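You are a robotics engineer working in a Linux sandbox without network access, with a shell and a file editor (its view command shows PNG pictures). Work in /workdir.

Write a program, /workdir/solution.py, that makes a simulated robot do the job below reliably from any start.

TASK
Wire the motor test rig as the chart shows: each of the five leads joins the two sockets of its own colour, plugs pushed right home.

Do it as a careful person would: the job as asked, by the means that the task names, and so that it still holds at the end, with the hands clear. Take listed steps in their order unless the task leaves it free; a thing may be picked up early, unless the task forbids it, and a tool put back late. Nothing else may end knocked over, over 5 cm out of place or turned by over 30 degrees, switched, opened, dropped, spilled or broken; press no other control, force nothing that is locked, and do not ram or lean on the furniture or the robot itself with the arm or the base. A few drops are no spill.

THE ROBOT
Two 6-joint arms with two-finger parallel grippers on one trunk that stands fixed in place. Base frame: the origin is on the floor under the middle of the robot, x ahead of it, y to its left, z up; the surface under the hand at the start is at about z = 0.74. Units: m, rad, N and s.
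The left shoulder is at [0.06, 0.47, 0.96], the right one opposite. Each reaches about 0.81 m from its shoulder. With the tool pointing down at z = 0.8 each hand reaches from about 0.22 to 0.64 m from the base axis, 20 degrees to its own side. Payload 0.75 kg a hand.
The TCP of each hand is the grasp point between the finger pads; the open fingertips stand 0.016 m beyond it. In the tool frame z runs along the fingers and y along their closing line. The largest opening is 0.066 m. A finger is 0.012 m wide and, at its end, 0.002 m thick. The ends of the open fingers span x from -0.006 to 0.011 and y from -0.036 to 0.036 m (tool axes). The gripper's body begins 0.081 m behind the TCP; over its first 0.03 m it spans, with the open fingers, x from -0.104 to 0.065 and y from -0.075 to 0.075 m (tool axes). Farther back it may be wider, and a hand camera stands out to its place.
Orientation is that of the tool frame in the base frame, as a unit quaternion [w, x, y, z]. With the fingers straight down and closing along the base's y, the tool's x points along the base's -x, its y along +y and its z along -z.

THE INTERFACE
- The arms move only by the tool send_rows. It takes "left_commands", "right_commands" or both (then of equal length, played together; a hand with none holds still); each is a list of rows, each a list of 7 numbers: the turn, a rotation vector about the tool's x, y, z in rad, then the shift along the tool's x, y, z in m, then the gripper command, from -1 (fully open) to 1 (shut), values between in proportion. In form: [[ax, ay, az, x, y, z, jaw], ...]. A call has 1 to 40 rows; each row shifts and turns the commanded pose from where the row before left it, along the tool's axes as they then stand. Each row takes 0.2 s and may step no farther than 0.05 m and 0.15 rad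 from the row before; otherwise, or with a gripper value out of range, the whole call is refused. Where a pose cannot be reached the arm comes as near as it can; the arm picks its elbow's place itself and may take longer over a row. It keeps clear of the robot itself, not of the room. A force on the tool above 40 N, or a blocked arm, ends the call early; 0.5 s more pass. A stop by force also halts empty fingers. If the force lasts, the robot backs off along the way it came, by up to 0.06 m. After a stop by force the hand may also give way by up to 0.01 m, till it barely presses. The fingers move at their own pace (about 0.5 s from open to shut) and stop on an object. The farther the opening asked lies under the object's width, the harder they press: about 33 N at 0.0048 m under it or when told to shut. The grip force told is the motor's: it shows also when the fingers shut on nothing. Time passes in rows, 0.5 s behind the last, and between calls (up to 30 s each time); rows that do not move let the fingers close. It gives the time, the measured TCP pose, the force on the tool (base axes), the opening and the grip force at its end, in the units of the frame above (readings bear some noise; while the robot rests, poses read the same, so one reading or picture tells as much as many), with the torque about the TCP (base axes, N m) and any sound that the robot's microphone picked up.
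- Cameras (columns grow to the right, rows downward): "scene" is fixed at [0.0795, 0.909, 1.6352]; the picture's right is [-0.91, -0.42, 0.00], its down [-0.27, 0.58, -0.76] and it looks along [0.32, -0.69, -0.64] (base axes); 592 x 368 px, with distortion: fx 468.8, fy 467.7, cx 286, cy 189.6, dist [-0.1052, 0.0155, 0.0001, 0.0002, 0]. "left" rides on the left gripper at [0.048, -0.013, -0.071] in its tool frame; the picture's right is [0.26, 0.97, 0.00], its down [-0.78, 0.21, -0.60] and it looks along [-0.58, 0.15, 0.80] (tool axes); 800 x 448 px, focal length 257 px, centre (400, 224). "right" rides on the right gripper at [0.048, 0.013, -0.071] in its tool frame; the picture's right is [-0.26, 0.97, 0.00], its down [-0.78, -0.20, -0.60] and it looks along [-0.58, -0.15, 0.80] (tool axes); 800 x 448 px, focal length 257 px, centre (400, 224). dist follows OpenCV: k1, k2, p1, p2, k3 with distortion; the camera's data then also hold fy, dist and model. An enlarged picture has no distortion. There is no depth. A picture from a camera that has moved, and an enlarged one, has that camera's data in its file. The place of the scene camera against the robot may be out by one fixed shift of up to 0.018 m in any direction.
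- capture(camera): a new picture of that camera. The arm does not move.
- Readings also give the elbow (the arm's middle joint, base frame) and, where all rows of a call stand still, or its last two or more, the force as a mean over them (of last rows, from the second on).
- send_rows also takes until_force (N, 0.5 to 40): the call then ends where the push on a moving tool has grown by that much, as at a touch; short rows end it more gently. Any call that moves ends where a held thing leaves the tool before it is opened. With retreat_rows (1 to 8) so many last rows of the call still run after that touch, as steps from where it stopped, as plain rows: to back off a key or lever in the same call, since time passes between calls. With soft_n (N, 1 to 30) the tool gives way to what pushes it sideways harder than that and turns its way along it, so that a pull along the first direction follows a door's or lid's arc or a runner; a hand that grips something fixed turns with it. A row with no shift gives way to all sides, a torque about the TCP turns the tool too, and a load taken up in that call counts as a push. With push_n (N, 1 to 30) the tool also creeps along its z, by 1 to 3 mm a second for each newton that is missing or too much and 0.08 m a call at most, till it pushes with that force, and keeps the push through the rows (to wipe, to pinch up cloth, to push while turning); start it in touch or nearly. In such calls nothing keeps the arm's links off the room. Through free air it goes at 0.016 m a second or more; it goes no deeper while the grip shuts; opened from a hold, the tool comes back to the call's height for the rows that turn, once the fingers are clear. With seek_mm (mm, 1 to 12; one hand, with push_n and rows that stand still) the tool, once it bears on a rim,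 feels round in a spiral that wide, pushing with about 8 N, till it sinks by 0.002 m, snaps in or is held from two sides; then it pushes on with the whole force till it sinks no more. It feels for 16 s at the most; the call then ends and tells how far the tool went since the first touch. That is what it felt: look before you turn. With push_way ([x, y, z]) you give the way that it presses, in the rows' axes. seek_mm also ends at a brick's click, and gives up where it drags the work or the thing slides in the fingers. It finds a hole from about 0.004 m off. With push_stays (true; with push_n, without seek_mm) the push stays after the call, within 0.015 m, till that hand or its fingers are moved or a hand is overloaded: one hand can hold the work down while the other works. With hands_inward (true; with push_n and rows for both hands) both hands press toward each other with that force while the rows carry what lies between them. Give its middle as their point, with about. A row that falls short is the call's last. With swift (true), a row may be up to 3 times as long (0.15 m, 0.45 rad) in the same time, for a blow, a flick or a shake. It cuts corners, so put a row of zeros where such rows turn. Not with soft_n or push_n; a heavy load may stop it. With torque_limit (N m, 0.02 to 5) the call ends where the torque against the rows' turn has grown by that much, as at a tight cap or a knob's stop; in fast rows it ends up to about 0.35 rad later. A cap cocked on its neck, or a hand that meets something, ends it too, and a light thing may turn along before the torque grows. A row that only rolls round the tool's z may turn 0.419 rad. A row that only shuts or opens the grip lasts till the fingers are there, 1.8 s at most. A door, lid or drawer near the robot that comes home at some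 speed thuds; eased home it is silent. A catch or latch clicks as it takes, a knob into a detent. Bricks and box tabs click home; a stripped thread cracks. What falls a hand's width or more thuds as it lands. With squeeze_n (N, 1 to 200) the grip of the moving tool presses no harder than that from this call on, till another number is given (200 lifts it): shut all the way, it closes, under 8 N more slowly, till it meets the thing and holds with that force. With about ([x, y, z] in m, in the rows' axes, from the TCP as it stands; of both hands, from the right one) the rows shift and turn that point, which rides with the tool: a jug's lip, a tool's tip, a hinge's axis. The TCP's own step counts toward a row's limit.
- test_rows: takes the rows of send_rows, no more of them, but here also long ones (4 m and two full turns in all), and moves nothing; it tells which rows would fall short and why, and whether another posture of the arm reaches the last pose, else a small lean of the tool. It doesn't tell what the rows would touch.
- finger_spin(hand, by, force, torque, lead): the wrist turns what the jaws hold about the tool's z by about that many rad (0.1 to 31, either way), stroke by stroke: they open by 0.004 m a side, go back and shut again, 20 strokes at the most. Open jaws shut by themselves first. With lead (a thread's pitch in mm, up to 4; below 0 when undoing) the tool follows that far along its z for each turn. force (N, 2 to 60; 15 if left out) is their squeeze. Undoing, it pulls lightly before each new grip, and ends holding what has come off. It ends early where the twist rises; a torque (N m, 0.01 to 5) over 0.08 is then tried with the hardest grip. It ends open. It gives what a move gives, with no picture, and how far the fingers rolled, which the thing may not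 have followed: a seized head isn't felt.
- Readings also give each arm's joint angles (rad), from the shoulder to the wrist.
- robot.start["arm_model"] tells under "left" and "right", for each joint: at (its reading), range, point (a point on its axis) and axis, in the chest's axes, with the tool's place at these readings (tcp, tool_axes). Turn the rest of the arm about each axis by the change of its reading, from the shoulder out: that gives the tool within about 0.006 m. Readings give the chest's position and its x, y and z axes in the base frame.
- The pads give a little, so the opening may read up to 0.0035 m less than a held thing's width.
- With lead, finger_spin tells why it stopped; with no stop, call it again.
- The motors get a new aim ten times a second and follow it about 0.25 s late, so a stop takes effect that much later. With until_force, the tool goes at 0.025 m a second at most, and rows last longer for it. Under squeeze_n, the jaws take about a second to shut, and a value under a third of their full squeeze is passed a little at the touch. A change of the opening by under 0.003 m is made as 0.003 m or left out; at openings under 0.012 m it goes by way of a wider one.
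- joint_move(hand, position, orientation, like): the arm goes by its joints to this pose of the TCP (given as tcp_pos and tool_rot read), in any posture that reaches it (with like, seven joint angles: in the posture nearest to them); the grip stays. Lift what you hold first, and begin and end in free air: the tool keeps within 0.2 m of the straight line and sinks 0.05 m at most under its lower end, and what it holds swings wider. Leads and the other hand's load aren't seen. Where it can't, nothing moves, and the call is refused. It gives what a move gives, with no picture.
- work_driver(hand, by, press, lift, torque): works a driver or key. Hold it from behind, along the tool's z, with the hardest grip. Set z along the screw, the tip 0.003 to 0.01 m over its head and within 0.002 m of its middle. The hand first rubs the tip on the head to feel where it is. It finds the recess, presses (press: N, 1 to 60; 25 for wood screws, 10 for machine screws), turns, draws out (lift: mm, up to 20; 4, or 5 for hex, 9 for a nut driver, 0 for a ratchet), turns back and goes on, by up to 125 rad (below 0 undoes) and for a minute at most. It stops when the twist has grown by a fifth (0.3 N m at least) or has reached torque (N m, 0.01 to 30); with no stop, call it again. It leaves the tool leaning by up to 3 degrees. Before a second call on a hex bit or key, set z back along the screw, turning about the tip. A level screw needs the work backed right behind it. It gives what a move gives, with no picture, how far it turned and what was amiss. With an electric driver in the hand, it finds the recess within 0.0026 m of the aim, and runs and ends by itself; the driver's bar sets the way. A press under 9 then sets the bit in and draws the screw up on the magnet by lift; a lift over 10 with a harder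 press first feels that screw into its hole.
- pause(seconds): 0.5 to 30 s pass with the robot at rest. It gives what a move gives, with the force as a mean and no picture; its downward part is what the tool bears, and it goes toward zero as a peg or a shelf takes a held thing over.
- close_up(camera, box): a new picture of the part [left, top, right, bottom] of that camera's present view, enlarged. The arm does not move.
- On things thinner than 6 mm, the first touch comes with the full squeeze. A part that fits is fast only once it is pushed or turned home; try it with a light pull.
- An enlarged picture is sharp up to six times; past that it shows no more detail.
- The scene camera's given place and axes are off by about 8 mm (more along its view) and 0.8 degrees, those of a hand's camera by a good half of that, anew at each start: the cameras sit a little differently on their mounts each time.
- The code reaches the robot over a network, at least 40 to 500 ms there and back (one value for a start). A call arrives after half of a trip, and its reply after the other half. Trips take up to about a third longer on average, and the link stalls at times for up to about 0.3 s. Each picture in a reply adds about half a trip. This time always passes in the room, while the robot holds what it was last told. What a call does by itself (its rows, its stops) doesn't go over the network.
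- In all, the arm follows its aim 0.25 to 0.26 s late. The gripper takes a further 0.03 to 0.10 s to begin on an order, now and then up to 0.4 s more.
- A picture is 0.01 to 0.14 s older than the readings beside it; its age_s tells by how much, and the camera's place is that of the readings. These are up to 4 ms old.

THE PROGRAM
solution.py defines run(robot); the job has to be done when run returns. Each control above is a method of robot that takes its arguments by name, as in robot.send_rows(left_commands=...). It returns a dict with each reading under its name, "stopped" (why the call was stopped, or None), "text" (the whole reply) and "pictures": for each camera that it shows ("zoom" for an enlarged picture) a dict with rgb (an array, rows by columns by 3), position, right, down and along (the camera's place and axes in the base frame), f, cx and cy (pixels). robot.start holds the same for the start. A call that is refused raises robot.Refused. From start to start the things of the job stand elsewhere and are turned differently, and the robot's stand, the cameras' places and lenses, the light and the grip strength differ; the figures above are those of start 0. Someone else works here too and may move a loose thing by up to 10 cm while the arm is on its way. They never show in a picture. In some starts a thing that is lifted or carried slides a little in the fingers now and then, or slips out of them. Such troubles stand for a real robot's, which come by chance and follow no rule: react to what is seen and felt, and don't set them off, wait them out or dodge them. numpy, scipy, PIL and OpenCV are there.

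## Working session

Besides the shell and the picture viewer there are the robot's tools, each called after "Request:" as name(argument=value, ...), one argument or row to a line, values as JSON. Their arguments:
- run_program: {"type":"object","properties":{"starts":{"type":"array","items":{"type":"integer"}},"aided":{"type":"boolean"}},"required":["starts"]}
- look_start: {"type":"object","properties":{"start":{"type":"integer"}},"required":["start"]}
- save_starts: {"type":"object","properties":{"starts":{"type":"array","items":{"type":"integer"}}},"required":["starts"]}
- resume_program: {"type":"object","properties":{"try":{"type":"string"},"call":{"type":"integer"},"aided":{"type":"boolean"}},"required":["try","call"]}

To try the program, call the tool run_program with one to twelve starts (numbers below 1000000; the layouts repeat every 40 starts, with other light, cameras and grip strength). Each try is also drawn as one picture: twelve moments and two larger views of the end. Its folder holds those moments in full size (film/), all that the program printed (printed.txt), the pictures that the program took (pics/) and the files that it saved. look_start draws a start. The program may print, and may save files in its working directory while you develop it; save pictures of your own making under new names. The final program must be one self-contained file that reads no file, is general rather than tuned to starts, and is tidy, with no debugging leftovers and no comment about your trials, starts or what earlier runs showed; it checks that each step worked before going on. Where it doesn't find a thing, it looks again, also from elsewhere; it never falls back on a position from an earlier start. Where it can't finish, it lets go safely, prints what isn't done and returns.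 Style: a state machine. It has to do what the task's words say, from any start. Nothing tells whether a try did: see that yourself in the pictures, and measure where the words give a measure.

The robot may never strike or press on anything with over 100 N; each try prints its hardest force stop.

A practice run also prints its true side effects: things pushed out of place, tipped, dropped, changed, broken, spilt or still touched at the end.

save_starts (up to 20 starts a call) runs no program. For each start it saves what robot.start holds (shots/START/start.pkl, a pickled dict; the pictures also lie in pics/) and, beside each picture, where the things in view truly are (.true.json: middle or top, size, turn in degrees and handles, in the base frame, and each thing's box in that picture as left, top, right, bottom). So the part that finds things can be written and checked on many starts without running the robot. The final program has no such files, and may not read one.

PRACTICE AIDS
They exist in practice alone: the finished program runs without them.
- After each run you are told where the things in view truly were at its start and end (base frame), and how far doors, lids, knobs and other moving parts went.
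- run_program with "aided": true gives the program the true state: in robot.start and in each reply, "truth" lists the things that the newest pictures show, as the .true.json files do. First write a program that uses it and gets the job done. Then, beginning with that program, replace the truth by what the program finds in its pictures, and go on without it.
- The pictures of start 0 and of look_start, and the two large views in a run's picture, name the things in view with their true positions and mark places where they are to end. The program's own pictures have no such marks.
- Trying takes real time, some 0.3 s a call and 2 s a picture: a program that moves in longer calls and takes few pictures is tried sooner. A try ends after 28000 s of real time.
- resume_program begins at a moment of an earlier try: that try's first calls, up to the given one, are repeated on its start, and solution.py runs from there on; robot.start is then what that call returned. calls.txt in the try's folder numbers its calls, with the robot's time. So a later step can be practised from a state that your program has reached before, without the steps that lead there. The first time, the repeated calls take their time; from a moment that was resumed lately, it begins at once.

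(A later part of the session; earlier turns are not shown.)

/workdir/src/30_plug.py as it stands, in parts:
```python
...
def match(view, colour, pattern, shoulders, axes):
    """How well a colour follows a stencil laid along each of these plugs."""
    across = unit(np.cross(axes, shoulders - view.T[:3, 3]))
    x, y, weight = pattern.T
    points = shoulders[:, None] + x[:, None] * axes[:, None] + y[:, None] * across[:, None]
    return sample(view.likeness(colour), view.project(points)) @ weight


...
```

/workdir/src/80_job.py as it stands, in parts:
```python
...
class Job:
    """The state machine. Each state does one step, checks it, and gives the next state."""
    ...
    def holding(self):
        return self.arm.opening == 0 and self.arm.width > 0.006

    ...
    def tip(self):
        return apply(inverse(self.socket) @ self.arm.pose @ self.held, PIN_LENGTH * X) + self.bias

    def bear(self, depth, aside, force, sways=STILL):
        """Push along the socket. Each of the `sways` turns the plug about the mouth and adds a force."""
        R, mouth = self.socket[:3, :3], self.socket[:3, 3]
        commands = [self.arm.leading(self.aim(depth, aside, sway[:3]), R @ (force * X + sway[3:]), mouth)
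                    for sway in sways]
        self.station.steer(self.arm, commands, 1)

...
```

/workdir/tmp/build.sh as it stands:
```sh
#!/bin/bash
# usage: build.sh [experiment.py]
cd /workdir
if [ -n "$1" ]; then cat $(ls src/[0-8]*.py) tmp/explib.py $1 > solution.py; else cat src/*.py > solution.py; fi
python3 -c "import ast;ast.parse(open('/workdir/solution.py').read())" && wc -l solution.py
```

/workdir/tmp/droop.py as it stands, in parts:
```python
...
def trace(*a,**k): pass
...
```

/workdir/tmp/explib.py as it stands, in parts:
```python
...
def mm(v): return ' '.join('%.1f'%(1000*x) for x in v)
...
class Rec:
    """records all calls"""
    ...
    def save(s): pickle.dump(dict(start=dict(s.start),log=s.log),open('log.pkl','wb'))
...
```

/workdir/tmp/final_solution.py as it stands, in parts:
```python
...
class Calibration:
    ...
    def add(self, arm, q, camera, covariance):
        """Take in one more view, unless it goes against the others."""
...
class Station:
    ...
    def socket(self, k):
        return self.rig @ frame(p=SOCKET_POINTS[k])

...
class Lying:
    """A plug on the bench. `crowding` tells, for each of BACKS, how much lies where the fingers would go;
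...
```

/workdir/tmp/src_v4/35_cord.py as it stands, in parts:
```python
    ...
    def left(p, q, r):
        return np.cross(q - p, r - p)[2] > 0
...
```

Request:
run_program(
  starts=[30,53,42,66,44,18,56,107,29,70],
  aided=true,
)

```text
start 30: the program ran to its end; ended at 1228 s after 572 calls; force stops 0; side effects: none; picture: runs/026_start30/film.png
truly, at the start (base frame, m): blue lead middle [0.258, -0.15, 0.743]; blue plug middle [0.249, 0.019, 0.746], turned -85.0 degrees; blue plug middle [0.265, -0.318, 0.745], turned -161.0 degrees; red lead middle [0.264, 0.043, 0.743]; red plug middle [0.266, 0.212, 0.745], turned -168.0 degrees; red plug middle [0.263, -0.125, 0.746], turned -89.0 degrees; green lead middle [0.312, -0.145, 0.742]; green plug middle [0.313, 0.024, 0.745], turned 179.0 degrees; green plug middle [0.312, -0.314, 0.745], turned 1.0 degrees; black lead middle [0.339, 0.002, 0.742]; black plug middle [0.345, 0.171, 0.745], turned 177.0 degrees; black plug middle [0.334, -0.167, 0.745], turned 10.0 degrees; yellow lead middle [0.397, 0.017, 0.742]; yellow plug middle [0.379, 0.185, 0.745], turned -176.0 degrees; yellow plug middle [0.416, -0.151, 0.745], turned 7.0 degrees; wiring chart middle [0.645, -0.01, 0.873], turned -90.0 degrees
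truly, at the end (base frame, m): blue lead middle [0.376, -0.112, 0.772]; blue plug middle [0.434, 0.015, 0.778], turned 91.0 degrees; blue plug middle [0.434, -0.236, 0.778], turned 91.0 degrees; red lead middle [0.403, 0.173, 0.797]; red plug middle [0.434, 0.22, 0.778], turned -90.0 degrees; red plug middle [0.434, 0.056, 0.778], turned 89.0 degrees; green lead middle [0.346, -0.131, 0.769]; green plug middle [0.434, -0.067, 0.778], turned -77.0 degrees; green plug middle [0.434, -0.195, 0.778], turned 91.0 degrees; black lead middle [0.346, 0.155, 0.761]; black plug middle [0.434, 0.18, 0.778], turned -87.0 degrees; black plug middle [0.434, 0.097, 0.778], turned -90.0 degrees; yellow lead middle [0.349, -0.088, 0.756]; yellow plug middle [0.434, -0.026, 0.778], turned -89.0 degrees; yellow plug middle [0.434, -0.154, 0.778], turned 92.0 degrees; scrap tray middle [0.4, -0.475, 0.751], turned -90.0 degrees
seated 10 picks 14 troubles 0 real 1298 cpu 48

start 53: the program ran to its end; ended at 912 s after 532 calls; force stops 0; side effects: none; picture: runs/026_start53/film.png
truly, at the start (base frame, m): blue lead middle [0.252, 0.033, 0.742]; blue plug middle [0.227, 0.2, 0.745], turned 9.0 degrees; blue plug middle [0.276, -0.134, 0.745], turned 8.0 degrees; red lead middle [0.325, -0.021, 0.742]; red plug middle [0.326, 0.147, 0.745], turned -96.0 degrees; red plug middle [0.312, -0.187, 0.745], turned -8.0 degrees; green lead middle [0.319, -0.008, 0.744]; green plug middle [0.272, 0.155, 0.745], turned 169.0 degrees; green plug middle [0.365, -0.171, 0.745], turned -26.0 degrees; black lead middle [0.458, 0.05, 0.742]; black plug middle [0.454, 0.219, 0.745], turned -179.0 degrees; black plug middle [0.463, -0.119, 0.745], turned 2.0 degrees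; yellow lead middle [0.422, -0.048, 0.742]; yellow plug middle [0.418, 0.121, 0.745], turned 180.0 degrees; yellow plug middle [0.427, -0.217, 0.745], turned 3.0 degrees; wiring chart middle [0.695, -0.01, 0.873], turned -90.0 degrees
truly, at the end (base frame, m): blue lead middle [0.426, -0.113, 0.776]; blue plug middle [0.484, 0.015, 0.778], turned 93.0 degrees; blue plug middle [0.484, -0.236, 0.778], turned -129.0 degrees; red lead middle [0.4, 0.138, 0.767]; red plug middle [0.484, 0.221, 0.778], turned 146.0 degrees; red plug middle [0.484, 0.056, 0.778], turned 90.0 degrees; green lead middle [0.398, -0.132, 0.762]; green plug middle [0.484, -0.067, 0.778], turned 91.0 degrees; green plug middle [0.484, -0.195, 0.778], turned 157.0 degrees; black lead middle [0.395, 0.133, 0.761]; black plug middle [0.484, 0.18, 0.778], turned 94.0 degrees; black plug middle [0.484, 0.097, 0.778], turned 53.0 degrees; yellow lead middle [0.397, -0.091, 0.762]; yellow plug middle [0.484, -0.026, 0.778], turned 89.0 degrees; yellow plug middle [0.484, -0.154, 0.778], turned 90.0 degrees; clutch nut middle [0.31, -0.57, 0.746], turned -90.0 degrees
seated 10 picks 12 troubles 0 real 952 cpu 40

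start 42: the program ran to its end; ended at 941 s after 556 calls; force stops 0; side effects: none; picture: runs/026_start42/film.png
truly, at the start (base frame, m): blue lead middle [0.334, 0.013, 0.742]; blue plug middle [0.339, 0.182, 0.745], turned -1.0 degrees; blue plug middle [0.329, -0.156, 0.745], turned 75.0 degrees; red lead middle [0.372, -0.042, 0.742]; red plug middle [0.378, 0.127, 0.745], turned 172.0 degrees; red plug middle [0.366, -0.211, 0.745], turned 0.0 degrees; green lead middle [0.406, -0.046, 0.742]; green plug middle [0.407, 0.122, 0.745], turned 180.0 degrees; green plug middle [0.405, -0.215, 0.745], turned 1.0 degrees; black lead middle [0.476, 0.125, 0.742]; black plug middle [0.517, 0.288, 0.745], turned 165.0 degrees; black plug middle [0.436, -0.04, 0.745], turned -13.0 degrees; yellow lead middle [0.491, -0.068, 0.742]; yellow plug middle [0.509, 0.1, 0.745], turned 172.0 degrees; yellow plug middle [0.474, -0.236, 0.745], turned -5.0 degrees
truly, at the end (base frame, m): blue lead middle [0.475, -0.112, 0.775]; blue plug middle [0.534, 0.014, 0.778], turned 92.0 degrees; blue plug middle [0.534, -0.236, 0.778], turned 90.0 degrees; red lead middle [0.449, 0.138, 0.771]; red plug middle [0.534, 0.221, 0.778], turned 147.0 degrees; red plug middle [0.534, 0.056, 0.778], turned -90.0 degrees; green lead middle [0.448, -0.13, 0.758]; green plug middle [0.534, -0.067, 0.778], turned 90.0 degrees; green plug middle [0.534, -0.195, 0.778], turned -107.0 degrees; black lead middle [0.447, 0.151, 0.762]; black plug middle [0.534, 0.18, 0.778], turned -74.0 degrees; black plug middle [0.534, 0.097, 0.778], turned -90.0 degrees; yellow lead middle [0.478, -0.121, 0.772]; yellow plug middle [0.534, -0.154, 0.778], turned -94.0 degrees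; yellow plug middle [0.534, -0.026, 0.778], turned -90.0 degrees; clutch nut middle [0.36, -0.57, 0.746], turned -90.0 degrees
seated 10 picks 14 troubles 0 real 1072 cpu 48

start 66: the program ran to its end; ended at 1241 s after 665 calls; force stops 0; side effects: none; picture: runs/026_start66/film.png
truly, at the start (base frame, m): blue lead middle [0.261, 0.04, 0.742]; blue plug middle [0.279, 0.208, 0.745], turned -5.0 degrees; blue plug middle [0.243, -0.128, 0.745], turned -6.0 degrees; red lead middle [0.386, 0.072, 0.744]; red plug middle [0.348, 0.236, 0.745], turned 178.0 degrees; red plug middle [0.423, -0.091, 0.745], turned 10.0 degrees; green lead middle [0.32, -0.166, 0.742]; green plug middle [0.29, 0.001, 0.745], turned -170.0 degrees; green plug middle [0.351, -0.332, 0.745], turned 11.0 degrees; black lead middle [0.375, 0.092, 0.742]; black plug middle [0.402, 0.258, 0.745], turned 177.0 degrees; black plug middle [0.348, -0.074, 0.745], turned -13.0 degrees; yellow lead middle [0.438, -0.155, 0.742]; yellow plug middle [0.441, 0.014, 0.745], turned 11.0 degrees; yellow plug middle [0.441, -0.324, 0.745], turned 168.0 degrees
truly, at the end (base frame, m): blue lead middle [0.377, -0.162, 0.774]; blue plug middle [0.434, -0.035, 0.778], turned 89.0 degrees; blue plug middle [0.434, -0.286, 0.778], turned 88.0 degrees; red lead middle [0.35, 0.088, 0.765]; red plug middle [0.434, 0.171, 0.778], turned 60.0 degrees; red plug middle [0.434, 0.006, 0.778], turned 90.0 degrees; green lead middle [0.347, -0.18, 0.76]; green plug middle [0.434, -0.117, 0.778], turned -87.0 degrees; green plug middle [0.434, -0.245, 0.778], turned 91.0 degrees; black lead middle [0.346, 0.093, 0.759]; black plug middle [0.434, 0.13, 0.778], turned -74.0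 degrees; black plug middle [0.434, 0.047, 0.778], turned -90.0 degrees; yellow lead middle [0.347, -0.144, 0.758]; yellow plug middle [0.434, -0.076, 0.778], turned -90.0 degrees; yellow plug middle [0.434, -0.204, 0.778], turned -92.0 degrees; scrap tray middle [0.4, -0.525, 0.751], turned -90.0 degrees
seated 10 picks 16 troubles 0 real 1346 cpu 65

start 44: the program ran to its end; ended at 1228 s after 706 calls; force stops 0; side effects: none; picture: runs/026_start44/film.png
truly, at the start (base frame, m): blue lead middle [0.226, 0.111, 0.745]; blue plug middle [0.247, 0.277, 0.746], turned 179.0 degrees; blue plug middle [0.222, -0.056, 0.746], turned 5.0 degrees; red lead middle [0.236, -0.014, 0.743]; red plug middle [0.264, 0.144, 0.746], turned -109.0 degrees; red plug middle [0.253, -0.18, 0.745], turned -172.0 degrees; green lead middle [0.32, 0.129, 0.742]; green plug middle [0.328, 0.298, 0.745], turned 178.0 degrees; green plug middle [0.314, -0.04, 0.745], turned -1.0 degrees; black lead middle [0.388, 0.1, 0.742]; black plug middle [0.368, 0.268, 0.745], turned -177.0 degrees; black plug middle [0.409, -0.068, 0.745], turned 9.0 degrees; yellow lead middle [0.386, -0.029, 0.744]; yellow plug middle [0.416, 0.137, 0.746], turned -125.0 degrees; yellow plug middle [0.369, -0.197, 0.745], turned -2.0 degrees; wiring chart middle [0.645, 0.04, 0.873], turned -90.0 degrees
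truly, at the end (base frame, m): blue lead middle [0.378, -0.057, 0.779]; blue plug middle [0.434, 0.065, 0.778], turned 90.0 degrees; blue plug middle [0.434, -0.186, 0.778], turned 89.0 degrees; red lead middle [0.35, 0.188, 0.765]; red plug middle [0.434, 0.271, 0.778], turned 89.0 degrees; red plug middle [0.434, 0.106, 0.778], turned 90.0 degrees; green lead middle [0.353, -0.069, 0.765]; green plug middle [0.434, -0.017, 0.778], turned -89.0 degrees; green plug middle [0.434, -0.145, 0.778], turned 90.0 degrees; black lead middle [0.351, 0.195, 0.763]; black plug middle [0.434, 0.23, 0.778], turned 90.0 degrees; black plug middle [0.434, 0.147, 0.778], turned -92.0 degrees; yellow lead middle [0.347, -0.039, 0.759]; yellow plug middle [0.434, 0.024, 0.778], turned -87.0 degrees; yellow plug middle [0.434, -0.104, 0.778], turned -90.0 degrees; clutch nut middle [0.26, -0.52, 0.746], turned -90.0 degrees
seated 10 picks 21 troubles 0 real 1487 cpu 70

start 18: the program ran to its end; ended at 846 s after 543 calls; force stops 1, the hardest at 40 N; side effects: none; picture: runs/026_start18/film.png
truly, at the start (base frame, m): blue lead middle [0.324, 0.004, 0.742]; blue plug middle [0.343, 0.172, 0.745], turned -6.0 degrees; blue plug middle [0.306, -0.164, 0.745], turned -6.0 degrees; red lead middle [0.411, 0.074, 0.742]; red plug middle [0.463, 0.234, 0.745], turned 145.0 degrees; red plug middle [0.377, -0.093, 0.745], turned 121.0 degrees; green lead middle [0.408, -0.141, 0.742]; green plug middle [0.407, 0.028, 0.745], turned 179.0 degrees; green plug middle [0.41, -0.31, 0.745], turned 2.0 degrees; black lead middle [0.461, -0.149, 0.742]; black plug middle [0.44, 0.019, 0.745], turned -173.0 degrees; black plug middle [0.484, -0.316, 0.745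], turned 7.0 degrees; yellow lead middle [0.501, 0.016, 0.742]; yellow plug middle [0.521, 0.184, 0.745], turned 168.0 degrees; yellow plug middle [0.487, -0.152, 0.745], turned -4.0 degrees; wiring chart middle [0.748, -0.052, 0.873], turned -91.0 degrees
truly, at the end (base frame, m): blue lead middle [0.475, -0.162, 0.775]; blue plug middle [0.534, -0.035, 0.778], turned -90.0 degrees; blue plug middle [0.534, -0.286, 0.778], turned -90.0 degrees; red lead middle [0.449, 0.087, 0.765]; red plug middle [0.534, 0.171, 0.778], turned -66.0 degrees; red plug middle [0.534, 0.007, 0.778], turned 88.0 degrees; green lead middle [0.447, -0.18, 0.76]; green plug middle [0.534, -0.117, 0.778], turned 103.0 degrees; green plug middle [0.534, -0.245, 0.778], turned 91.0 degrees; black lead middle [0.446, 0.085, 0.759]; black plug middle [0.534, 0.13, 0.778], turned -12.0 degrees; black plug middle [0.534, 0.047, 0.778], turned 89.0 degrees; yellow lead middle [0.448, -0.137, 0.759]; yellow plug middle [0.534, -0.076, 0.778], turned 90.0 degrees; yellow plug middle [0.534, -0.204, 0.778], turned 94.0 degrees; clutch nut middle [0.36, -0.62, 0.746], turned -90.0 degrees
push: stopped in row 2 (left hand): the force on the tool passed its limit at 40 N (the readings are from after the stop); the commanded pose is now the measured one
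seated 10 picks 13 troubles 0 real 987 cpu 45

start 56: the program ran to its end; ended at 836 s after 494 calls; force stops 0; side effects: none; picture: runs/026_start56/film.png
truly, at the start (base frame, m): blue lead middle [0.328, 0.101, 0.743]; blue plug middle [0.312, 0.269, 0.745], turned -176.0 degrees; blue plug middle [0.316, -0.065, 0.745], turned -152.0 degrees; red lead middle [0.34, 0.007, 0.743]; red plug middle [0.306, 0.171, 0.746], turned 15.0 degrees; red plug middle [0.346, -0.16, 0.745], turned -175.0 degrees; green lead middle [0.512, -0.041, 0.742]; green plug middle [0.517, 0.128, 0.745], turned 179.0 degrees; green plug middle [0.51, -0.21, 0.745], turned -2.0 degrees; black lead middle [0.424, 0.118, 0.742]; black plug middle [0.409, 0.286, 0.745], turned -175.0 degrees; black plug middle [0.441, -0.05, 0.745], turned 6.0 degrees; yellow lead middle [0.506, 0.078, 0.744]; yellow plug middle [0.492, 0.246, 0.745], turned -177.0 degrees; yellow plug middle [0.529, -0.089, 0.745], turned -44.0 degrees; scrap tray middle [0.5, -0.425, 0.751], turned -90.0 degrees
truly, at the end (base frame, m): blue lead middle [0.489, -0.046, 0.781]; blue plug middle [0.534, 0.065, 0.778], turned -90.0 degrees; blue plug middle [0.534, -0.185, 0.778], turned -91.0 degrees; red lead middle [0.489, 0.143, 0.78]; red plug middle [0.534, 0.269, 0.778], turned -87.0 degrees; red plug middle [0.534, 0.106, 0.778], turned -90.0 degrees; green lead middle [0.447, -0.078, 0.761]; green plug middle [0.534, -0.017, 0.778], turned -91.0 degrees; green plug middle [0.534, -0.145, 0.778], turned 91.0 degrees; black lead middle [0.446, 0.191, 0.757]; black plug middle [0.534, 0.23, 0.778], turned -90.0 degrees; black plug middle [0.534, 0.147, 0.778], turned -90.0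 degrees; yellow lead middle [0.449, -0.033, 0.761]; yellow plug middle [0.534, 0.024, 0.778], turned -90.0 degrees; yellow plug middle [0.534, -0.104, 0.778], turned -90.0 degrees; clutch nut middle [0.36, -0.52, 0.746], turned -90.0 degrees
seated 10 picks 12 troubles 0 real 952 cpu 37

start 107: the program ran to its end; ended at 1601 s after 827 calls; force stops 0; side effects: none; picture: runs/026_start107/film.png
truly, at the start (base frame, m): blue lead middle [0.209, -0.076, 0.742]; blue plug middle [0.219, 0.092, 0.745], turned -3.0 degrees; blue plug middle [0.198, -0.245, 0.745], turned -4.0 degrees; red lead middle [0.251, 0.056, 0.742]; red plug middle [0.224, 0.223, 0.745], turned -177.0 degrees; red plug middle [0.278, -0.111, 0.745], turned 11.0 degrees; green lead middle [0.391, -0.156, 0.742]; green plug middle [0.417, 0.011, 0.745], turned 173.0 degrees; green plug middle [0.366, -0.323, 0.745], turned -6.0 degrees; black lead middle [0.375, 0.022, 0.743]; black plug middle [0.344, 0.188, 0.745], turned -170.0 degrees; black plug middle [0.407, -0.144, 0.746], turned -79.0 degrees; yellow lead middle [0.335, -0.078, 0.743]; yellow plug middle [0.387, 0.082, 0.746], turned -101.0 degrees; yellow plug middle [0.283, -0.239, 0.745], turned -16.0 degrees; wiring chart middle [0.645, -0.086, 0.873], turned -90.0 degrees
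truly, at the end (base frame, m): blue lead middle [0.377, -0.163, 0.774]; blue plug middle [0.434, -0.035, 0.778], turned 88.0 degrees; blue plug middle [0.434, -0.286, 0.778], turned 88.0 degrees; red lead middle [0.395, 0.123, 0.773]; red plug middle [0.434, 0.171, 0.778], turned -90.0 degrees; red plug middle [0.433, 0.006, 0.778], turned -90.0 degrees; green lead middle [0.348, -0.178, 0.759]; green plug middle [0.434, -0.117, 0.778], turned -89.0 degrees; green plug middle [0.434, -0.245, 0.778], turned 92.0 degrees; black lead middle [0.344, 0.089, 0.76]; black plug middle [0.434, 0.13, 0.778], turned -90.0 degrees; black plug middle [0.434, 0.047, 0.778], turned -90.0 degrees; yellow lead middle [0.348, -0.141, 0.758]; yellow plug middle [0.434, -0.076, 0.778], turned -66.0 degrees; yellow plug middle [0.434, -0.204, 0.778], turned -151.0 degrees; scrap tray middle [0.4, -0.525, 0.751], turned -90.0 degrees
seated 10 picks 26 troubles 0 real 1730 cpu 82

start 29: the program ran to its end; ended at 969 s after 540 calls; force stops 0; side effects: none; picture: runs/026_start29/film.png
truly, at the start (base frame, m): blue lead middle [0.308, 0.172, 0.742]; blue plug middle [0.313, 0.341, 0.745], turned -1.0 degrees; blue plug middle [0.302, 0.003, 0.745], turned -2.0 degrees; red lead middle [0.492, 0.223, 0.743]; red plug middle [0.44, 0.385, 0.745], turned 178.0 degrees; red plug middle [0.51, 0.055, 0.745], turned 37.0 degrees; green lead middle [0.371, 0.054, 0.742]; green plug middle [0.401, 0.221, 0.745], turned 170.0 degrees; green plug middle [0.343, -0.112, 0.745], turned -9.0 degrees; black lead middle [0.437, 0.141, 0.742]; black plug middle [0.443, 0.31, 0.745], turned 177.0 degrees; black plug middle [0.432, -0.028, 0.745], turned -1.0 degrees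; yellow lead middle [0.459, 0.044, 0.742]; yellow plug middle [0.474, 0.212, 0.745], turned 173.0 degrees; yellow plug middle [0.445, -0.125, 0.745], turned -4.0 degrees; scrap tray middle [0.5, -0.375, 0.751], turned -90.0 degrees
truly, at the end (base frame, m): blue lead middle [0.476, -0.013, 0.775]; blue plug middle [0.534, 0.115, 0.778], turned -90.0 degrees; blue plug middle [0.534, -0.136, 0.778], turned -94.0 degrees; red lead middle [0.448, 0.242, 0.761]; red plug middle [0.534, 0.321, 0.778], turned 91.0 degrees; red plug middle [0.534, 0.156, 0.778], turned -94.0 degrees; green lead middle [0.451, -0.03, 0.759]; green plug middle [0.534, 0.033, 0.778], turned -90.0 degrees; green plug middle [0.534, -0.095, 0.778], turned -90.0 degrees; black lead middle [0.443, 0.242, 0.76]; black plug middle [0.534, 0.28, 0.778], turned -90.0 degrees; black plug middle [0.534, 0.197, 0.778], turned -90.0 degrees; yellow lead middle [0.45, 0.01, 0.76]; yellow plug middle [0.534, 0.074, 0.778], turned -89.0 degrees; yellow plug middle [0.534, -0.054, 0.778], turned -89.0 degrees; clutch nut middle [0.36, -0.47, 0.746], turned -90.0 degrees
seated 10 picks 13 troubles 0 real 1093 cpu 44

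start 70: the program ran to its end; ended at 842 s after 503 calls; force stops 0; side effects: none; picture: runs/026_start70/film.png
truly, at the start (base frame, m): blue lead middle [0.258, -0.15, 0.743]; blue plug middle [0.249, 0.019, 0.746], turned -85.0 degrees; blue plug middle [0.265, -0.318, 0.745], turned -161.0 degrees; red lead middle [0.264, 0.043, 0.743]; red plug middle [0.266, 0.212, 0.745], turned -168.0 degrees; red plug middle [0.263, -0.125, 0.746], turned -89.0 degrees; green lead middle [0.312, -0.145, 0.742]; green plug middle [0.313, 0.024, 0.745], turned 179.0 degrees; green plug middle [0.312, -0.314, 0.745], turned 1.0 degrees; black lead middle [0.339, 0.002, 0.742]; black plug middle [0.345, 0.171, 0.745], turned 177.0 degrees; black plug middle [0.334, -0.167, 0.745], turned 10.0 degrees; yellow lead middle [0.397, 0.017, 0.742]; yellow plug middle [0.379, 0.185, 0.745], turned -176.0 degrees; yellow plug middle [0.416, -0.151, 0.745], turned 7.0 degrees; scrap tray middle [0.4, -0.475, 0.751], turned -90.0 degrees
truly, at the end (base frame, m): blue lead middle [0.373, -0.11, 0.772]; blue plug middle [0.434, 0.015, 0.778], turned 92.0 degrees; blue plug middle [0.434, -0.236, 0.778], turned 90.0 degrees; red lead middle [0.353, 0.14, 0.763]; red plug middle [0.434, 0.22, 0.778], turned -88.0 degrees; red plug middle [0.434, 0.056, 0.778], turned 67.0 degrees; green lead middle [0.364, -0.104, 0.77]; green plug middle [0.434, -0.067, 0.778], turned -71.0 degrees; green plug middle [0.434, -0.195, 0.778], turned 91.0 degrees; black lead middle [0.348, 0.151, 0.759]; black plug middle [0.434, 0.18, 0.778], turned -70.0 degrees; black plug middle [0.434, 0.097, 0.778], turned -90.0 degrees; yellow lead middle [0.348, -0.088, 0.757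]; yellow plug middle [0.434, -0.026, 0.778], turned -89.0 degrees; yellow plug middle [0.434, -0.154, 0.778], turned 96.0 degrees; scrap tray middle [0.4, -0.475, 0.751], turned -90.0 degrees
seated 10 picks 12 troubles 0 real 1035 cpu 40
```

```bash
cd /workdir && python3 - <<'EOF'
import glob,re
for d in sorted(glob.glob('runs/026_start*')):
    L=[l.strip() for l in open(d+'/trace.txt')]
    S=[x.split() for x in L if re.match(r'\d+ socket',x)]
    print(d[5:],'last looks',' '.join(w[4] for w in S[-10:]),'| n',len(S),'max',max(float(w[4]) for w in S))
    for i,l in enumerate(L):
        if re.match(r'\d+ press',l):
            prev=[x for x in L[:i] if re.match(r'\d+ socket',x)][-1].split()[4]
            out=[]
            for x in L[i+1:]:
                w=x.split()
                if len(w)>2 and w[1]=='bear': out.append(('r' if w[2]!='1' else '')+w[3]+'/'+w[6])
                elif len(w)>2 and w[1]=='push': out.append(w[2])
                elif len(w)>2 and w[1]=='socket': out.append('-> '+w[4]); break
            print('     ',l,'out',prev,' '.join(out))
import cv2,numpy as np
ims=[]
for s in (30,56,107):
    f=sorted(glob.glob(f'runs/026_start{s}/film/*.png'))[-1]; im=cv2.imread(f)
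    ims.append(cv2.resize(im[80:260,170:470],None,fx=1.5,fy=1.5,interpolation=cv2.INTER_CUBIC))
z=[]
for s in (30,56,107):
    fs=sorted(glob.glob(f'runs/026_start{s}/pics/*left.png'),key=lambda f:int(f.split('/')[-1].split('_')[0]))
    im=cv2.imread(fs[-4])[0:300,150:650]; z.append(cv2.resize((255*(im/255.)**0.8).astype(np.uint8),(450,270)))
cv2.imwrite('tmp/o.png',np.vstack([np.hstack(ims),np.hstack(z)]))
EOF
```

```text
026_start107 last looks -0.4 -0.2 -0.1 0.5 -0.0 0.2 0.2 0.2 -0.0 -0.1 | n 20 max 0.5
026_start18 last looks -0.3 -0.1 -0.3 -0.1 0.2 0.2 0.1 0.3 0.0 -0.1 | n 20 max 0.3
026_start29 last looks -0.1 -0.2 -0.0 0.1 0.0 0.0 0.0 0.2 0.0 0.0 | n 20 max 0.2
026_start30 last looks -0.2 -0.2 -0.2 0.2 -0.0 0.1 0.1 0.4 0.1 -0.1 | n 20 max 0.4
026_start42 last looks -0.1 -0.1 -0.1 0.0 0.1 -0.1 -0.0 0.3 -0.0 0.0 | n 20 max 0.3
026_start44 last looks -0.2 -0.2 -0.2 0.1 0.0 0.2 0.2 0.2 0.0 -0.1 | n 20 max 0.4
026_start53 last looks -0.2 -0.2 -0.1 -0.0 -0.0 0.1 0.1 0.2 0.0 -0.1 | n 20 max 0.2
026_start56 last looks 0.1 -0.2 -0.2 0.1 -0.1 0.2 0.1 0.3 0.0 0.1 | n 20 max 0.3
026_start66 last looks -0.1 -0.2 -0.1 0.0 -0.0 0.1 0.2 0.4 -0.0 0.0 | n 20 max 0.4
026_start70 last looks -0.1 -0.2 -0.2 0.1 0.1 0.0 0.1 0.4 0.1 0.1 | n 20 max 0.4
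```

View /workdir/tmp/o.png

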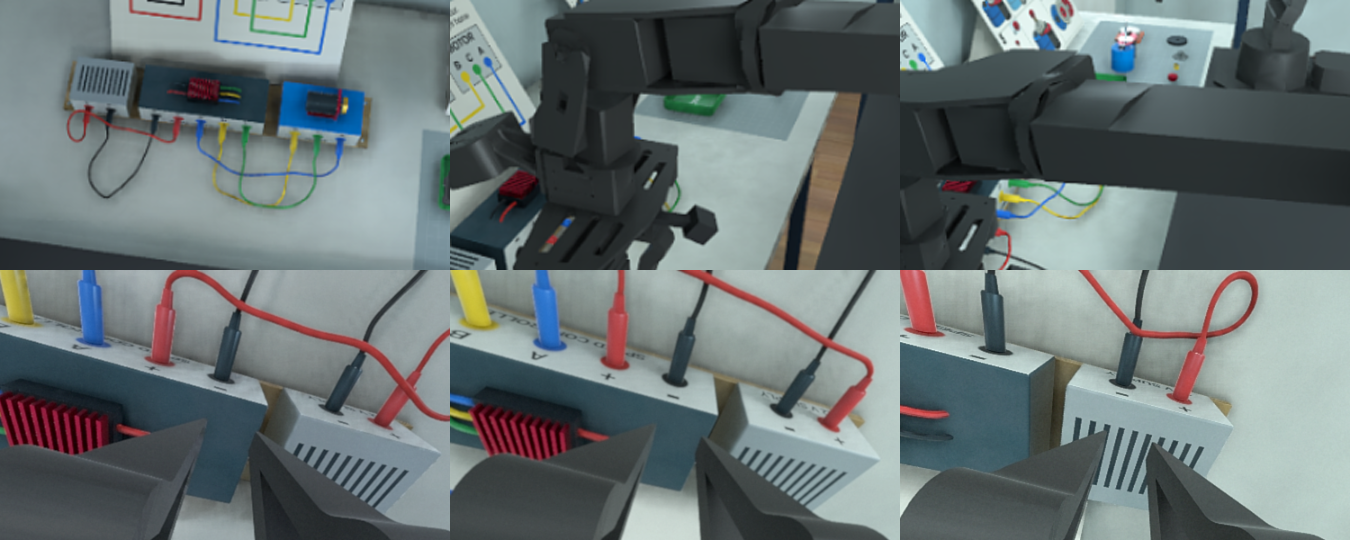

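```bash
cd /workdir && cat > tmp/tug.py <<'EOF'
class TugJob(Job):
    tugged=set(); forced=set()
    def release(self):
        if self.k not in self.tugged and self.k not in self.station.seated and self.holding() and "snap" in self.station.heard:
            self.tugged.add(self.k); aside=self.tip()*[0,1,1]; t0=self.tip()[0]
            try:
                for f in (2,4,5,6,7,8,9,10,11,12,14):
                    self.bear(t0,aside,-f)
                    if self.tip()[0]<t0-0.0011: break
                trace("tug",self.k,f,mm([t0,self.tip()[0]]))
                self.bear(self.tip()[0],aside,0)
            except Trouble as t: print('tug',t)
        return Job.release(self)
    def judge(self,arm,k):
        state=Job.judge(self,arm,k)
        if state==self.choose and len(self.station.seated)==10 and k not in self.forced and (self.checks or self.forced):
            self.forced.add(k); self.presses[k]=0
            self.k,self.plug=k,Lying(self.colour,self.station.socket(k))
            return self.take_in_socket
        return state
def run(robot):
    global REC
    cv2.setNumThreads(1); t=time.time()
    REC=Rec(robot); job=TugJob(REC); REC.st=job.station
    try: job.run()
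    finally:
        REC.save(); print('seated',len(job.station.seated),'picks',job.picks,'troubles',job.troubles)
EOF
tmp/build.sh tmp/tug.py
```

```text
2056 solution.py
```

Request:
run_program(
  starts=[32,36,56,70],
  aided=true,
)

```text
start 32: the program ran to its end; ended at 1717 s after 1132 calls; force stops 1, the hardest at 40 N; side effects: none; picture: runs/027_start32/film.png
truly, at the start (base frame, m): blue lead middle [0.318, -0.113, 0.742]; blue plug middle [0.292, 0.054, 0.745], turned 9.0 degrees; blue plug middle [0.344, -0.279, 0.745], turned -73.0 degrees; red lead middle [0.506, -0.201, 0.742]; red plug middle [0.532, -0.034, 0.745], turned 171.0 degrees; red plug middle [0.479, -0.368, 0.745], turned -9.0 degrees; green lead middle [0.5, -0.026, 0.742]; green plug middle [0.504, 0.143, 0.745], turned 178.0 degrees; green plug middle [0.498, -0.195, 0.745], turned 2.0 degrees; black lead middle [0.447, -0.033, 0.742]; black plug middle [0.454, 0.136, 0.745], turned 177.0 degrees; black plug middle [0.442, -0.202, 0.745], turned -1.0 degrees; yellow lead middle [0.492, -0.214, 0.743]; yellow plug middle [0.48, -0.046, 0.745], turned 175.0 degrees; yellow plug middle [0.52, -0.381, 0.745], turned 14.0 degrees
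truly, at the end (base frame, m): blue lead middle [0.477, -0.212, 0.777]; blue plug middle [0.534, -0.085, 0.778], turned 90.0 degrees; blue plug middle [0.534, -0.336, 0.778], turned 91.0 degrees; red lead middle [0.449, 0.04, 0.772]; red plug middle [0.534, 0.12, 0.778], turned -90.0 degrees; red plug middle [0.534, -0.044, 0.778], turned -89.0 degrees; green lead middle [0.456, -0.246, 0.764]; green plug middle [0.534, -0.167, 0.778], turned 30.0 degrees; green plug middle [0.534, -0.295, 0.778], turned 95.0 degrees; black lead middle [0.447, 0.029, 0.765]; black plug middle [0.534, 0.08, 0.778], turned 90.0 degrees; black plug middle [0.534, -0.003, 0.778], turned 89.0 degrees; yellow lead middle [0.468, -0.162, 0.763]; yellow plug middle [0.534, -0.126, 0.778], turned 90.0 degrees; yellow plug middle [0.534, -0.254, 0.778], turned 90.0 degrees; clutch nut middle [0.36, -0.67, 0.746], turned -90.0 degrees
push: stopped in row 2 (left hand): the force on the tool passed its limit at 40 N (the readings are from after the stop); the commanded pose is now the measured one
seated 10 picks 34 troubles 0

start 36: the program ran to its end; ended at 1342 s after 927 calls; force stops 0; side effects: none; picture: runs/027_start36/film.png
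truly, at the start (base frame, m): blue lead middle [0.273, -0.021, 0.742]; blue plug middle [0.288, 0.147, 0.745], turned -4.0 degrees; blue plug middle [0.259, -0.19, 0.745], turned -5.0 degrees; red lead middle [0.338, 0.045, 0.742]; red plug middle [0.34, 0.214, 0.745], turned 174.0 degrees; red plug middle [0.336, -0.124, 0.745], turned 1.0 degrees; green lead middle [0.365, -0.124, 0.742]; green plug middle [0.36, 0.045, 0.745], turned -178.0 degrees; green plug middle [0.37, -0.293, 0.745], turned 3.0 degrees; black lead middle [0.414, 0.103, 0.742]; black plug middle [0.435, 0.271, 0.745], turned 172.0 degrees; black plug middle [0.395, -0.065, 0.745], turned -6.0 degrees; yellow lead middle [0.434, -0.011, 0.742]; yellow plug middle [0.483, 0.15, 0.745], turned 162.0 degrees; yellow plug middle [0.386, -0.174, 0.745], turned -50.0 degrees
truly, at the end (base frame, m): blue lead middle [0.425, -0.112, 0.773]; blue plug middle [0.484, 0.015, 0.778], turned -88.0 degrees; blue plug middle [0.484, -0.236, 0.778], turned -91.0 degrees; red lead middle [0.4, 0.137, 0.764]; red plug middle [0.484, 0.22, 0.778], turned 82.0 degrees; red plug middle [0.484, 0.056, 0.778], turned 93.0 degrees; green lead middle [0.403, -0.119, 0.756]; green plug middle [0.484, -0.067, 0.778], turned 86.0 degrees; green plug middle [0.484, -0.195, 0.778], turned -125.0 degrees; black lead middle [0.395, 0.135, 0.759]; black plug middle [0.484, 0.179, 0.778], turned 66.0 degrees; black plug middle [0.484, 0.097, 0.778], turned 171.0 degrees; yellow lead middle [0.409, -0.109, 0.761]; yellow plug middle [0.484, -0.026, 0.778], turned -90.0 degrees; yellow plug middle [0.484, -0.154, 0.778], turned 90.0 degrees; clutch nut middle [0.31, -0.57, 0.746], turned -90.0 degrees
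seated 10 picks 25 troubles 0

start 56: the program ran to its end; ended at 1426 s after 929 calls; force stops 0; side effects: none; picture: runs/027_start56/film.png
truly, at the start (base frame, m): blue lead middle [0.328, 0.101, 0.743]; blue plug middle [0.312, 0.269, 0.745], turned -176.0 degrees; blue plug middle [0.316, -0.065, 0.745], turned -152.0 degrees; red lead middle [0.34, 0.007, 0.743]; red plug middle [0.306, 0.171, 0.746], turned 15.0 degrees; red plug middle [0.346, -0.16, 0.745], turned -175.0 degrees; green lead middle [0.512, -0.041, 0.742]; green plug middle [0.517, 0.128, 0.745], turned 179.0 degrees; green plug middle [0.51, -0.21, 0.745], turned -2.0 degrees; black lead middle [0.424, 0.118, 0.742]; black plug middle [0.409, 0.286, 0.745], turned -175.0 degrees; black plug middle [0.441, -0.05, 0.745], turned 6.0 degrees; yellow lead middle [0.506, 0.078, 0.744]; yellow plug middle [0.492, 0.246, 0.745], turned -177.0 degrees; yellow plug middle [0.529, -0.089, 0.745], turned -44.0 degrees; scrap tray middle [0.5, -0.425, 0.751], turned -90.0 degrees
truly, at the end (base frame, m): blue lead middle [0.484, -0.057, 0.779]; blue plug middle [0.534, -0.186, 0.778], turned -90.0 degrees; blue plug middle [0.534, 0.065, 0.778], turned -90.0 degrees; red lead middle [0.453, 0.182, 0.765]; red plug middle [0.534, 0.27, 0.778], turned -89.0 degrees; red plug middle [0.534, 0.106, 0.778], turned -90.0 degrees; green lead middle [0.447, -0.08, 0.76]; green plug middle [0.534, -0.017, 0.778], turned -89.0 degrees; green plug middle [0.534, -0.145, 0.778], turned 91.0 degrees; black lead middle [0.446, 0.187, 0.757]; black plug middle [0.534, 0.229, 0.778], turned -90.0 degrees; black plug middle [0.534, 0.147, 0.778], turned -90.0 degrees; yellow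 lead middle [0.449, -0.034, 0.758]; yellow plug middle [0.534, 0.024, 0.778], turned -90.0 degrees; yellow plug middle [0.534, -0.104, 0.778], turned -90.0 degrees; clutch nut middle [0.36, -0.52, 0.746], turned -90.0 degrees
seated 10 picks 28 troubles 0

start 70: the program ran to its end; ended at 1342 s after 900 calls; force stops 3, the hardest at 40 N; side effects: none; picture: runs/027_start70/film.png
truly, at the start (base frame, m): blue lead middle [0.258, -0.15, 0.743]; blue plug middle [0.249, 0.019, 0.746], turned -85.0 degrees; blue plug middle [0.265, -0.318, 0.745], turned -161.0 degrees; red lead middle [0.264, 0.043, 0.743]; red plug middle [0.266, 0.212, 0.745], turned -168.0 degrees; red plug middle [0.263, -0.125, 0.746], turned -89.0 degrees; green lead middle [0.312, -0.145, 0.742]; green plug middle [0.313, 0.024, 0.745], turned 179.0 degrees; green plug middle [0.312, -0.314, 0.745], turned 1.0 degrees; black lead middle [0.339, 0.002, 0.742]; black plug middle [0.345, 0.171, 0.745], turned 177.0 degrees; black plug middle [0.334, -0.167, 0.745], turned 10.0 degrees; yellow lead middle [0.397, 0.017, 0.742]; yellow plug middle [0.379, 0.185, 0.745], turned -176.0 degrees; yellow plug middle [0.416, -0.151, 0.745], turned 7.0 degrees; scrap tray middle [0.4, -0.475, 0.751], turned -90.0 degrees
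truly, at the end (base frame, m): blue lead middle [0.373, -0.11, 0.772]; blue plug middle [0.434, 0.015, 0.778], turned 89.0 degrees; blue plug middle [0.434, -0.236, 0.778], turned 92.0 degrees; red lead middle [0.349, 0.137, 0.769]; red plug middle [0.434, 0.22, 0.778], turned -93.0 degrees; red plug middle [0.434, 0.056, 0.778], turned 90.0 degrees; green lead middle [0.364, -0.104, 0.77]; green plug middle [0.434, -0.067, 0.778], turned 86.0 degrees; green plug middle [0.434, -0.195, 0.778], turned 92.0 degrees; black lead middle [0.351, 0.144, 0.764]; black plug middle [0.434, 0.18, 0.778], turned 89.0 degrees; black plug middle [0.434, 0.097, 0.778], turned 176.0 degrees; yellow lead middle [0.348, -0.089, 0.757]; yellow plug middle [0.434, -0.026, 0.778], turned -90.0 degrees; yellow plug middle [0.434, -0.154, 0.778], turned 111.0 degrees; scrap tray middle [0.4, -0.475, 0.751], turned -90.0 degrees
push: stopped in row 7 (left hand): the force on the tool passed its limit at 40 N (the readings are from after the stop); the commanded pose is now the measured one
push: stopped in row 3 (left hand): the force on the tool passed its limit at 40 N (the readings are from after the stop); the commanded pose is now the measured one
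push: stopped in row 3 (left hand): the force on the tool passed its limit at 40 N (the readings are from after the stop); the commanded pose is now the measured one
seated 10 picks 28 troubles 0
```

```bash
cd /workdir && python3 - <<'EOF'
import glob,re
for d in sorted(glob.glob('runs/027_start*')):
    L=[l.strip() for l in open(d+'/trace.txt')]
    S=[x.split() for x in L if re.match(r'\d+ socket',x)]
    print(d[5:],'last looks',' '.join(w[4] for w in S[-10:])); res=[]
    for i,l in enumerate(L):
        if re.match(r'\d+ press',l):
            prev=[x for x in L[:i] if re.match(r'\d+ socket',x)][-1].split()[4]
            rock=False;sn=''
            for x in L[i+1:]:
                w=x.split()
                if len(w)>2 and w[1]=='bear': rock|=w[2]!='1'
                elif len(w)>2 and w[1]=='push': sn='s' if 'snap' in w[2] else ''
                elif len(w)>2 and w[1]=='socket': res.append(f"k{l.split()[2]}:{prev}>{w[4]}{'r'*rock}{sn}"); break
    print('    ',' '.join(res))
EOF
```

```text
027_start32 last looks -0.2 -0.2 -0.3 -0.1 -0.0 0.1 0.1 0.3 0.0 -0.1
     k7:1.2>0.4 k5:1.7>0.1 k6:1.3>0.1 k1:1.0>-0.9 k0:1.6>-0.1 k0:-0.3>0.0 k1:-0.2>-1.0 k2:0.3>-0.6 k3:0.4>-0.2 k4:0.4>-0.0 k5:0.1>0.1 k6:0.2>0.2 k7:0.2>0.3 k8:0.5>-0.1 k9:0.3>0.0
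027_start36 last looks -0.1 -0.2 -0.2 0.1 0.1 0.0 0.2 0.2 0.0 0.0
     k2:0.6>-0.4 k7:1.0>0.1 k0:0.2>-0.1 k1:0.2>-0.3 k2:-0.2>-0.4 k3:0.4>0.1 k4:0.1>0.2 k5:0.3>-0.0 k6:0.6>0.1 k7:0.2>0.1 k8:0.3>0.0 k9:0.1>0.1
027_start56 last looks -0.2 -0.2 -0.0 0.1 -0.2 0.1 0.0 0.3 0.1 -0.1
     k7:0.7>0.5 k8:3.1>-0.3r k3:1.1>0.5 k9:0.6>-0.0 k0:0.0>-0.2 k1:0.1>-0.5 k2:0.3>-0.2 k3:0.2>0.0 k4:0.0>-0.1 k5:0.4>0.1 k6:0.5>-0.1 k7:0.3>0.5 k8:0.1>0.2 k9:-0.0>0.1
027_start70 last looks -0.1 -0.1 -0.2 0.1 0.2 -0.0 0.1 0.3 0.0 -0.1
     k7:1.3>0.2 k5:0.9>0.0 k6:2.7>-0.3r k9:1.1>-0.2 k2:2.0>-0.1r k3:7.7>0.1rs k0:0.3>-0.3 k1:0.0>-0.3 k2:-0.2>-0.1 k3:0.1>0.0 k4:0.5>0.1 k5:0.0>-0.2 k6:0.3>-0.2 k7:0.3>0.2 k8:0.6>-0.1 k9:0.1>-0.0
```

```bash
cd /workdir && python3 tmp/final.py && cp tmp/final_solution.py solution.py && python3 -c "import solution; print('imports ok')" && grep -cE "open\(|pickle|truth|trace|imwrite|\.save|TugJob" solution.py; md5sum solution.py; ls runs | sed 's/.*start//' | sort -nu | tr '\n' ' '; echo; ls shots | sort -n | tr '\n' ' '
```

```text
1962 lines; longest 120
unused top {'run'}
unused methods {'__init__'}
unread attrs set()
imports ok
0
a07171170f34025014ab44895e53928b  solution.py
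0 1 2 3 4 5 6 7 8 9 10 11 12 13 14 15 16 17 18 19 20 21 22 23 24 25 26 27 28 29 30 31 32 33 34 35 36 37 38 39 40 41 42 43 44 45 46 47 48 49 50 51 52 53 54 55 56 57 58 59 60 61 62 63 64 65 66 67 68 70 82 89 90 91 93 95 106 107 146 147 
0 1 2 3 4 5 6 7 8 9 10 11 12 13 14 15 16 17 18 19 20 21 22 23 24 25 26 27 28 29 30 31 32 33 34 35 36 37 38 39 
```

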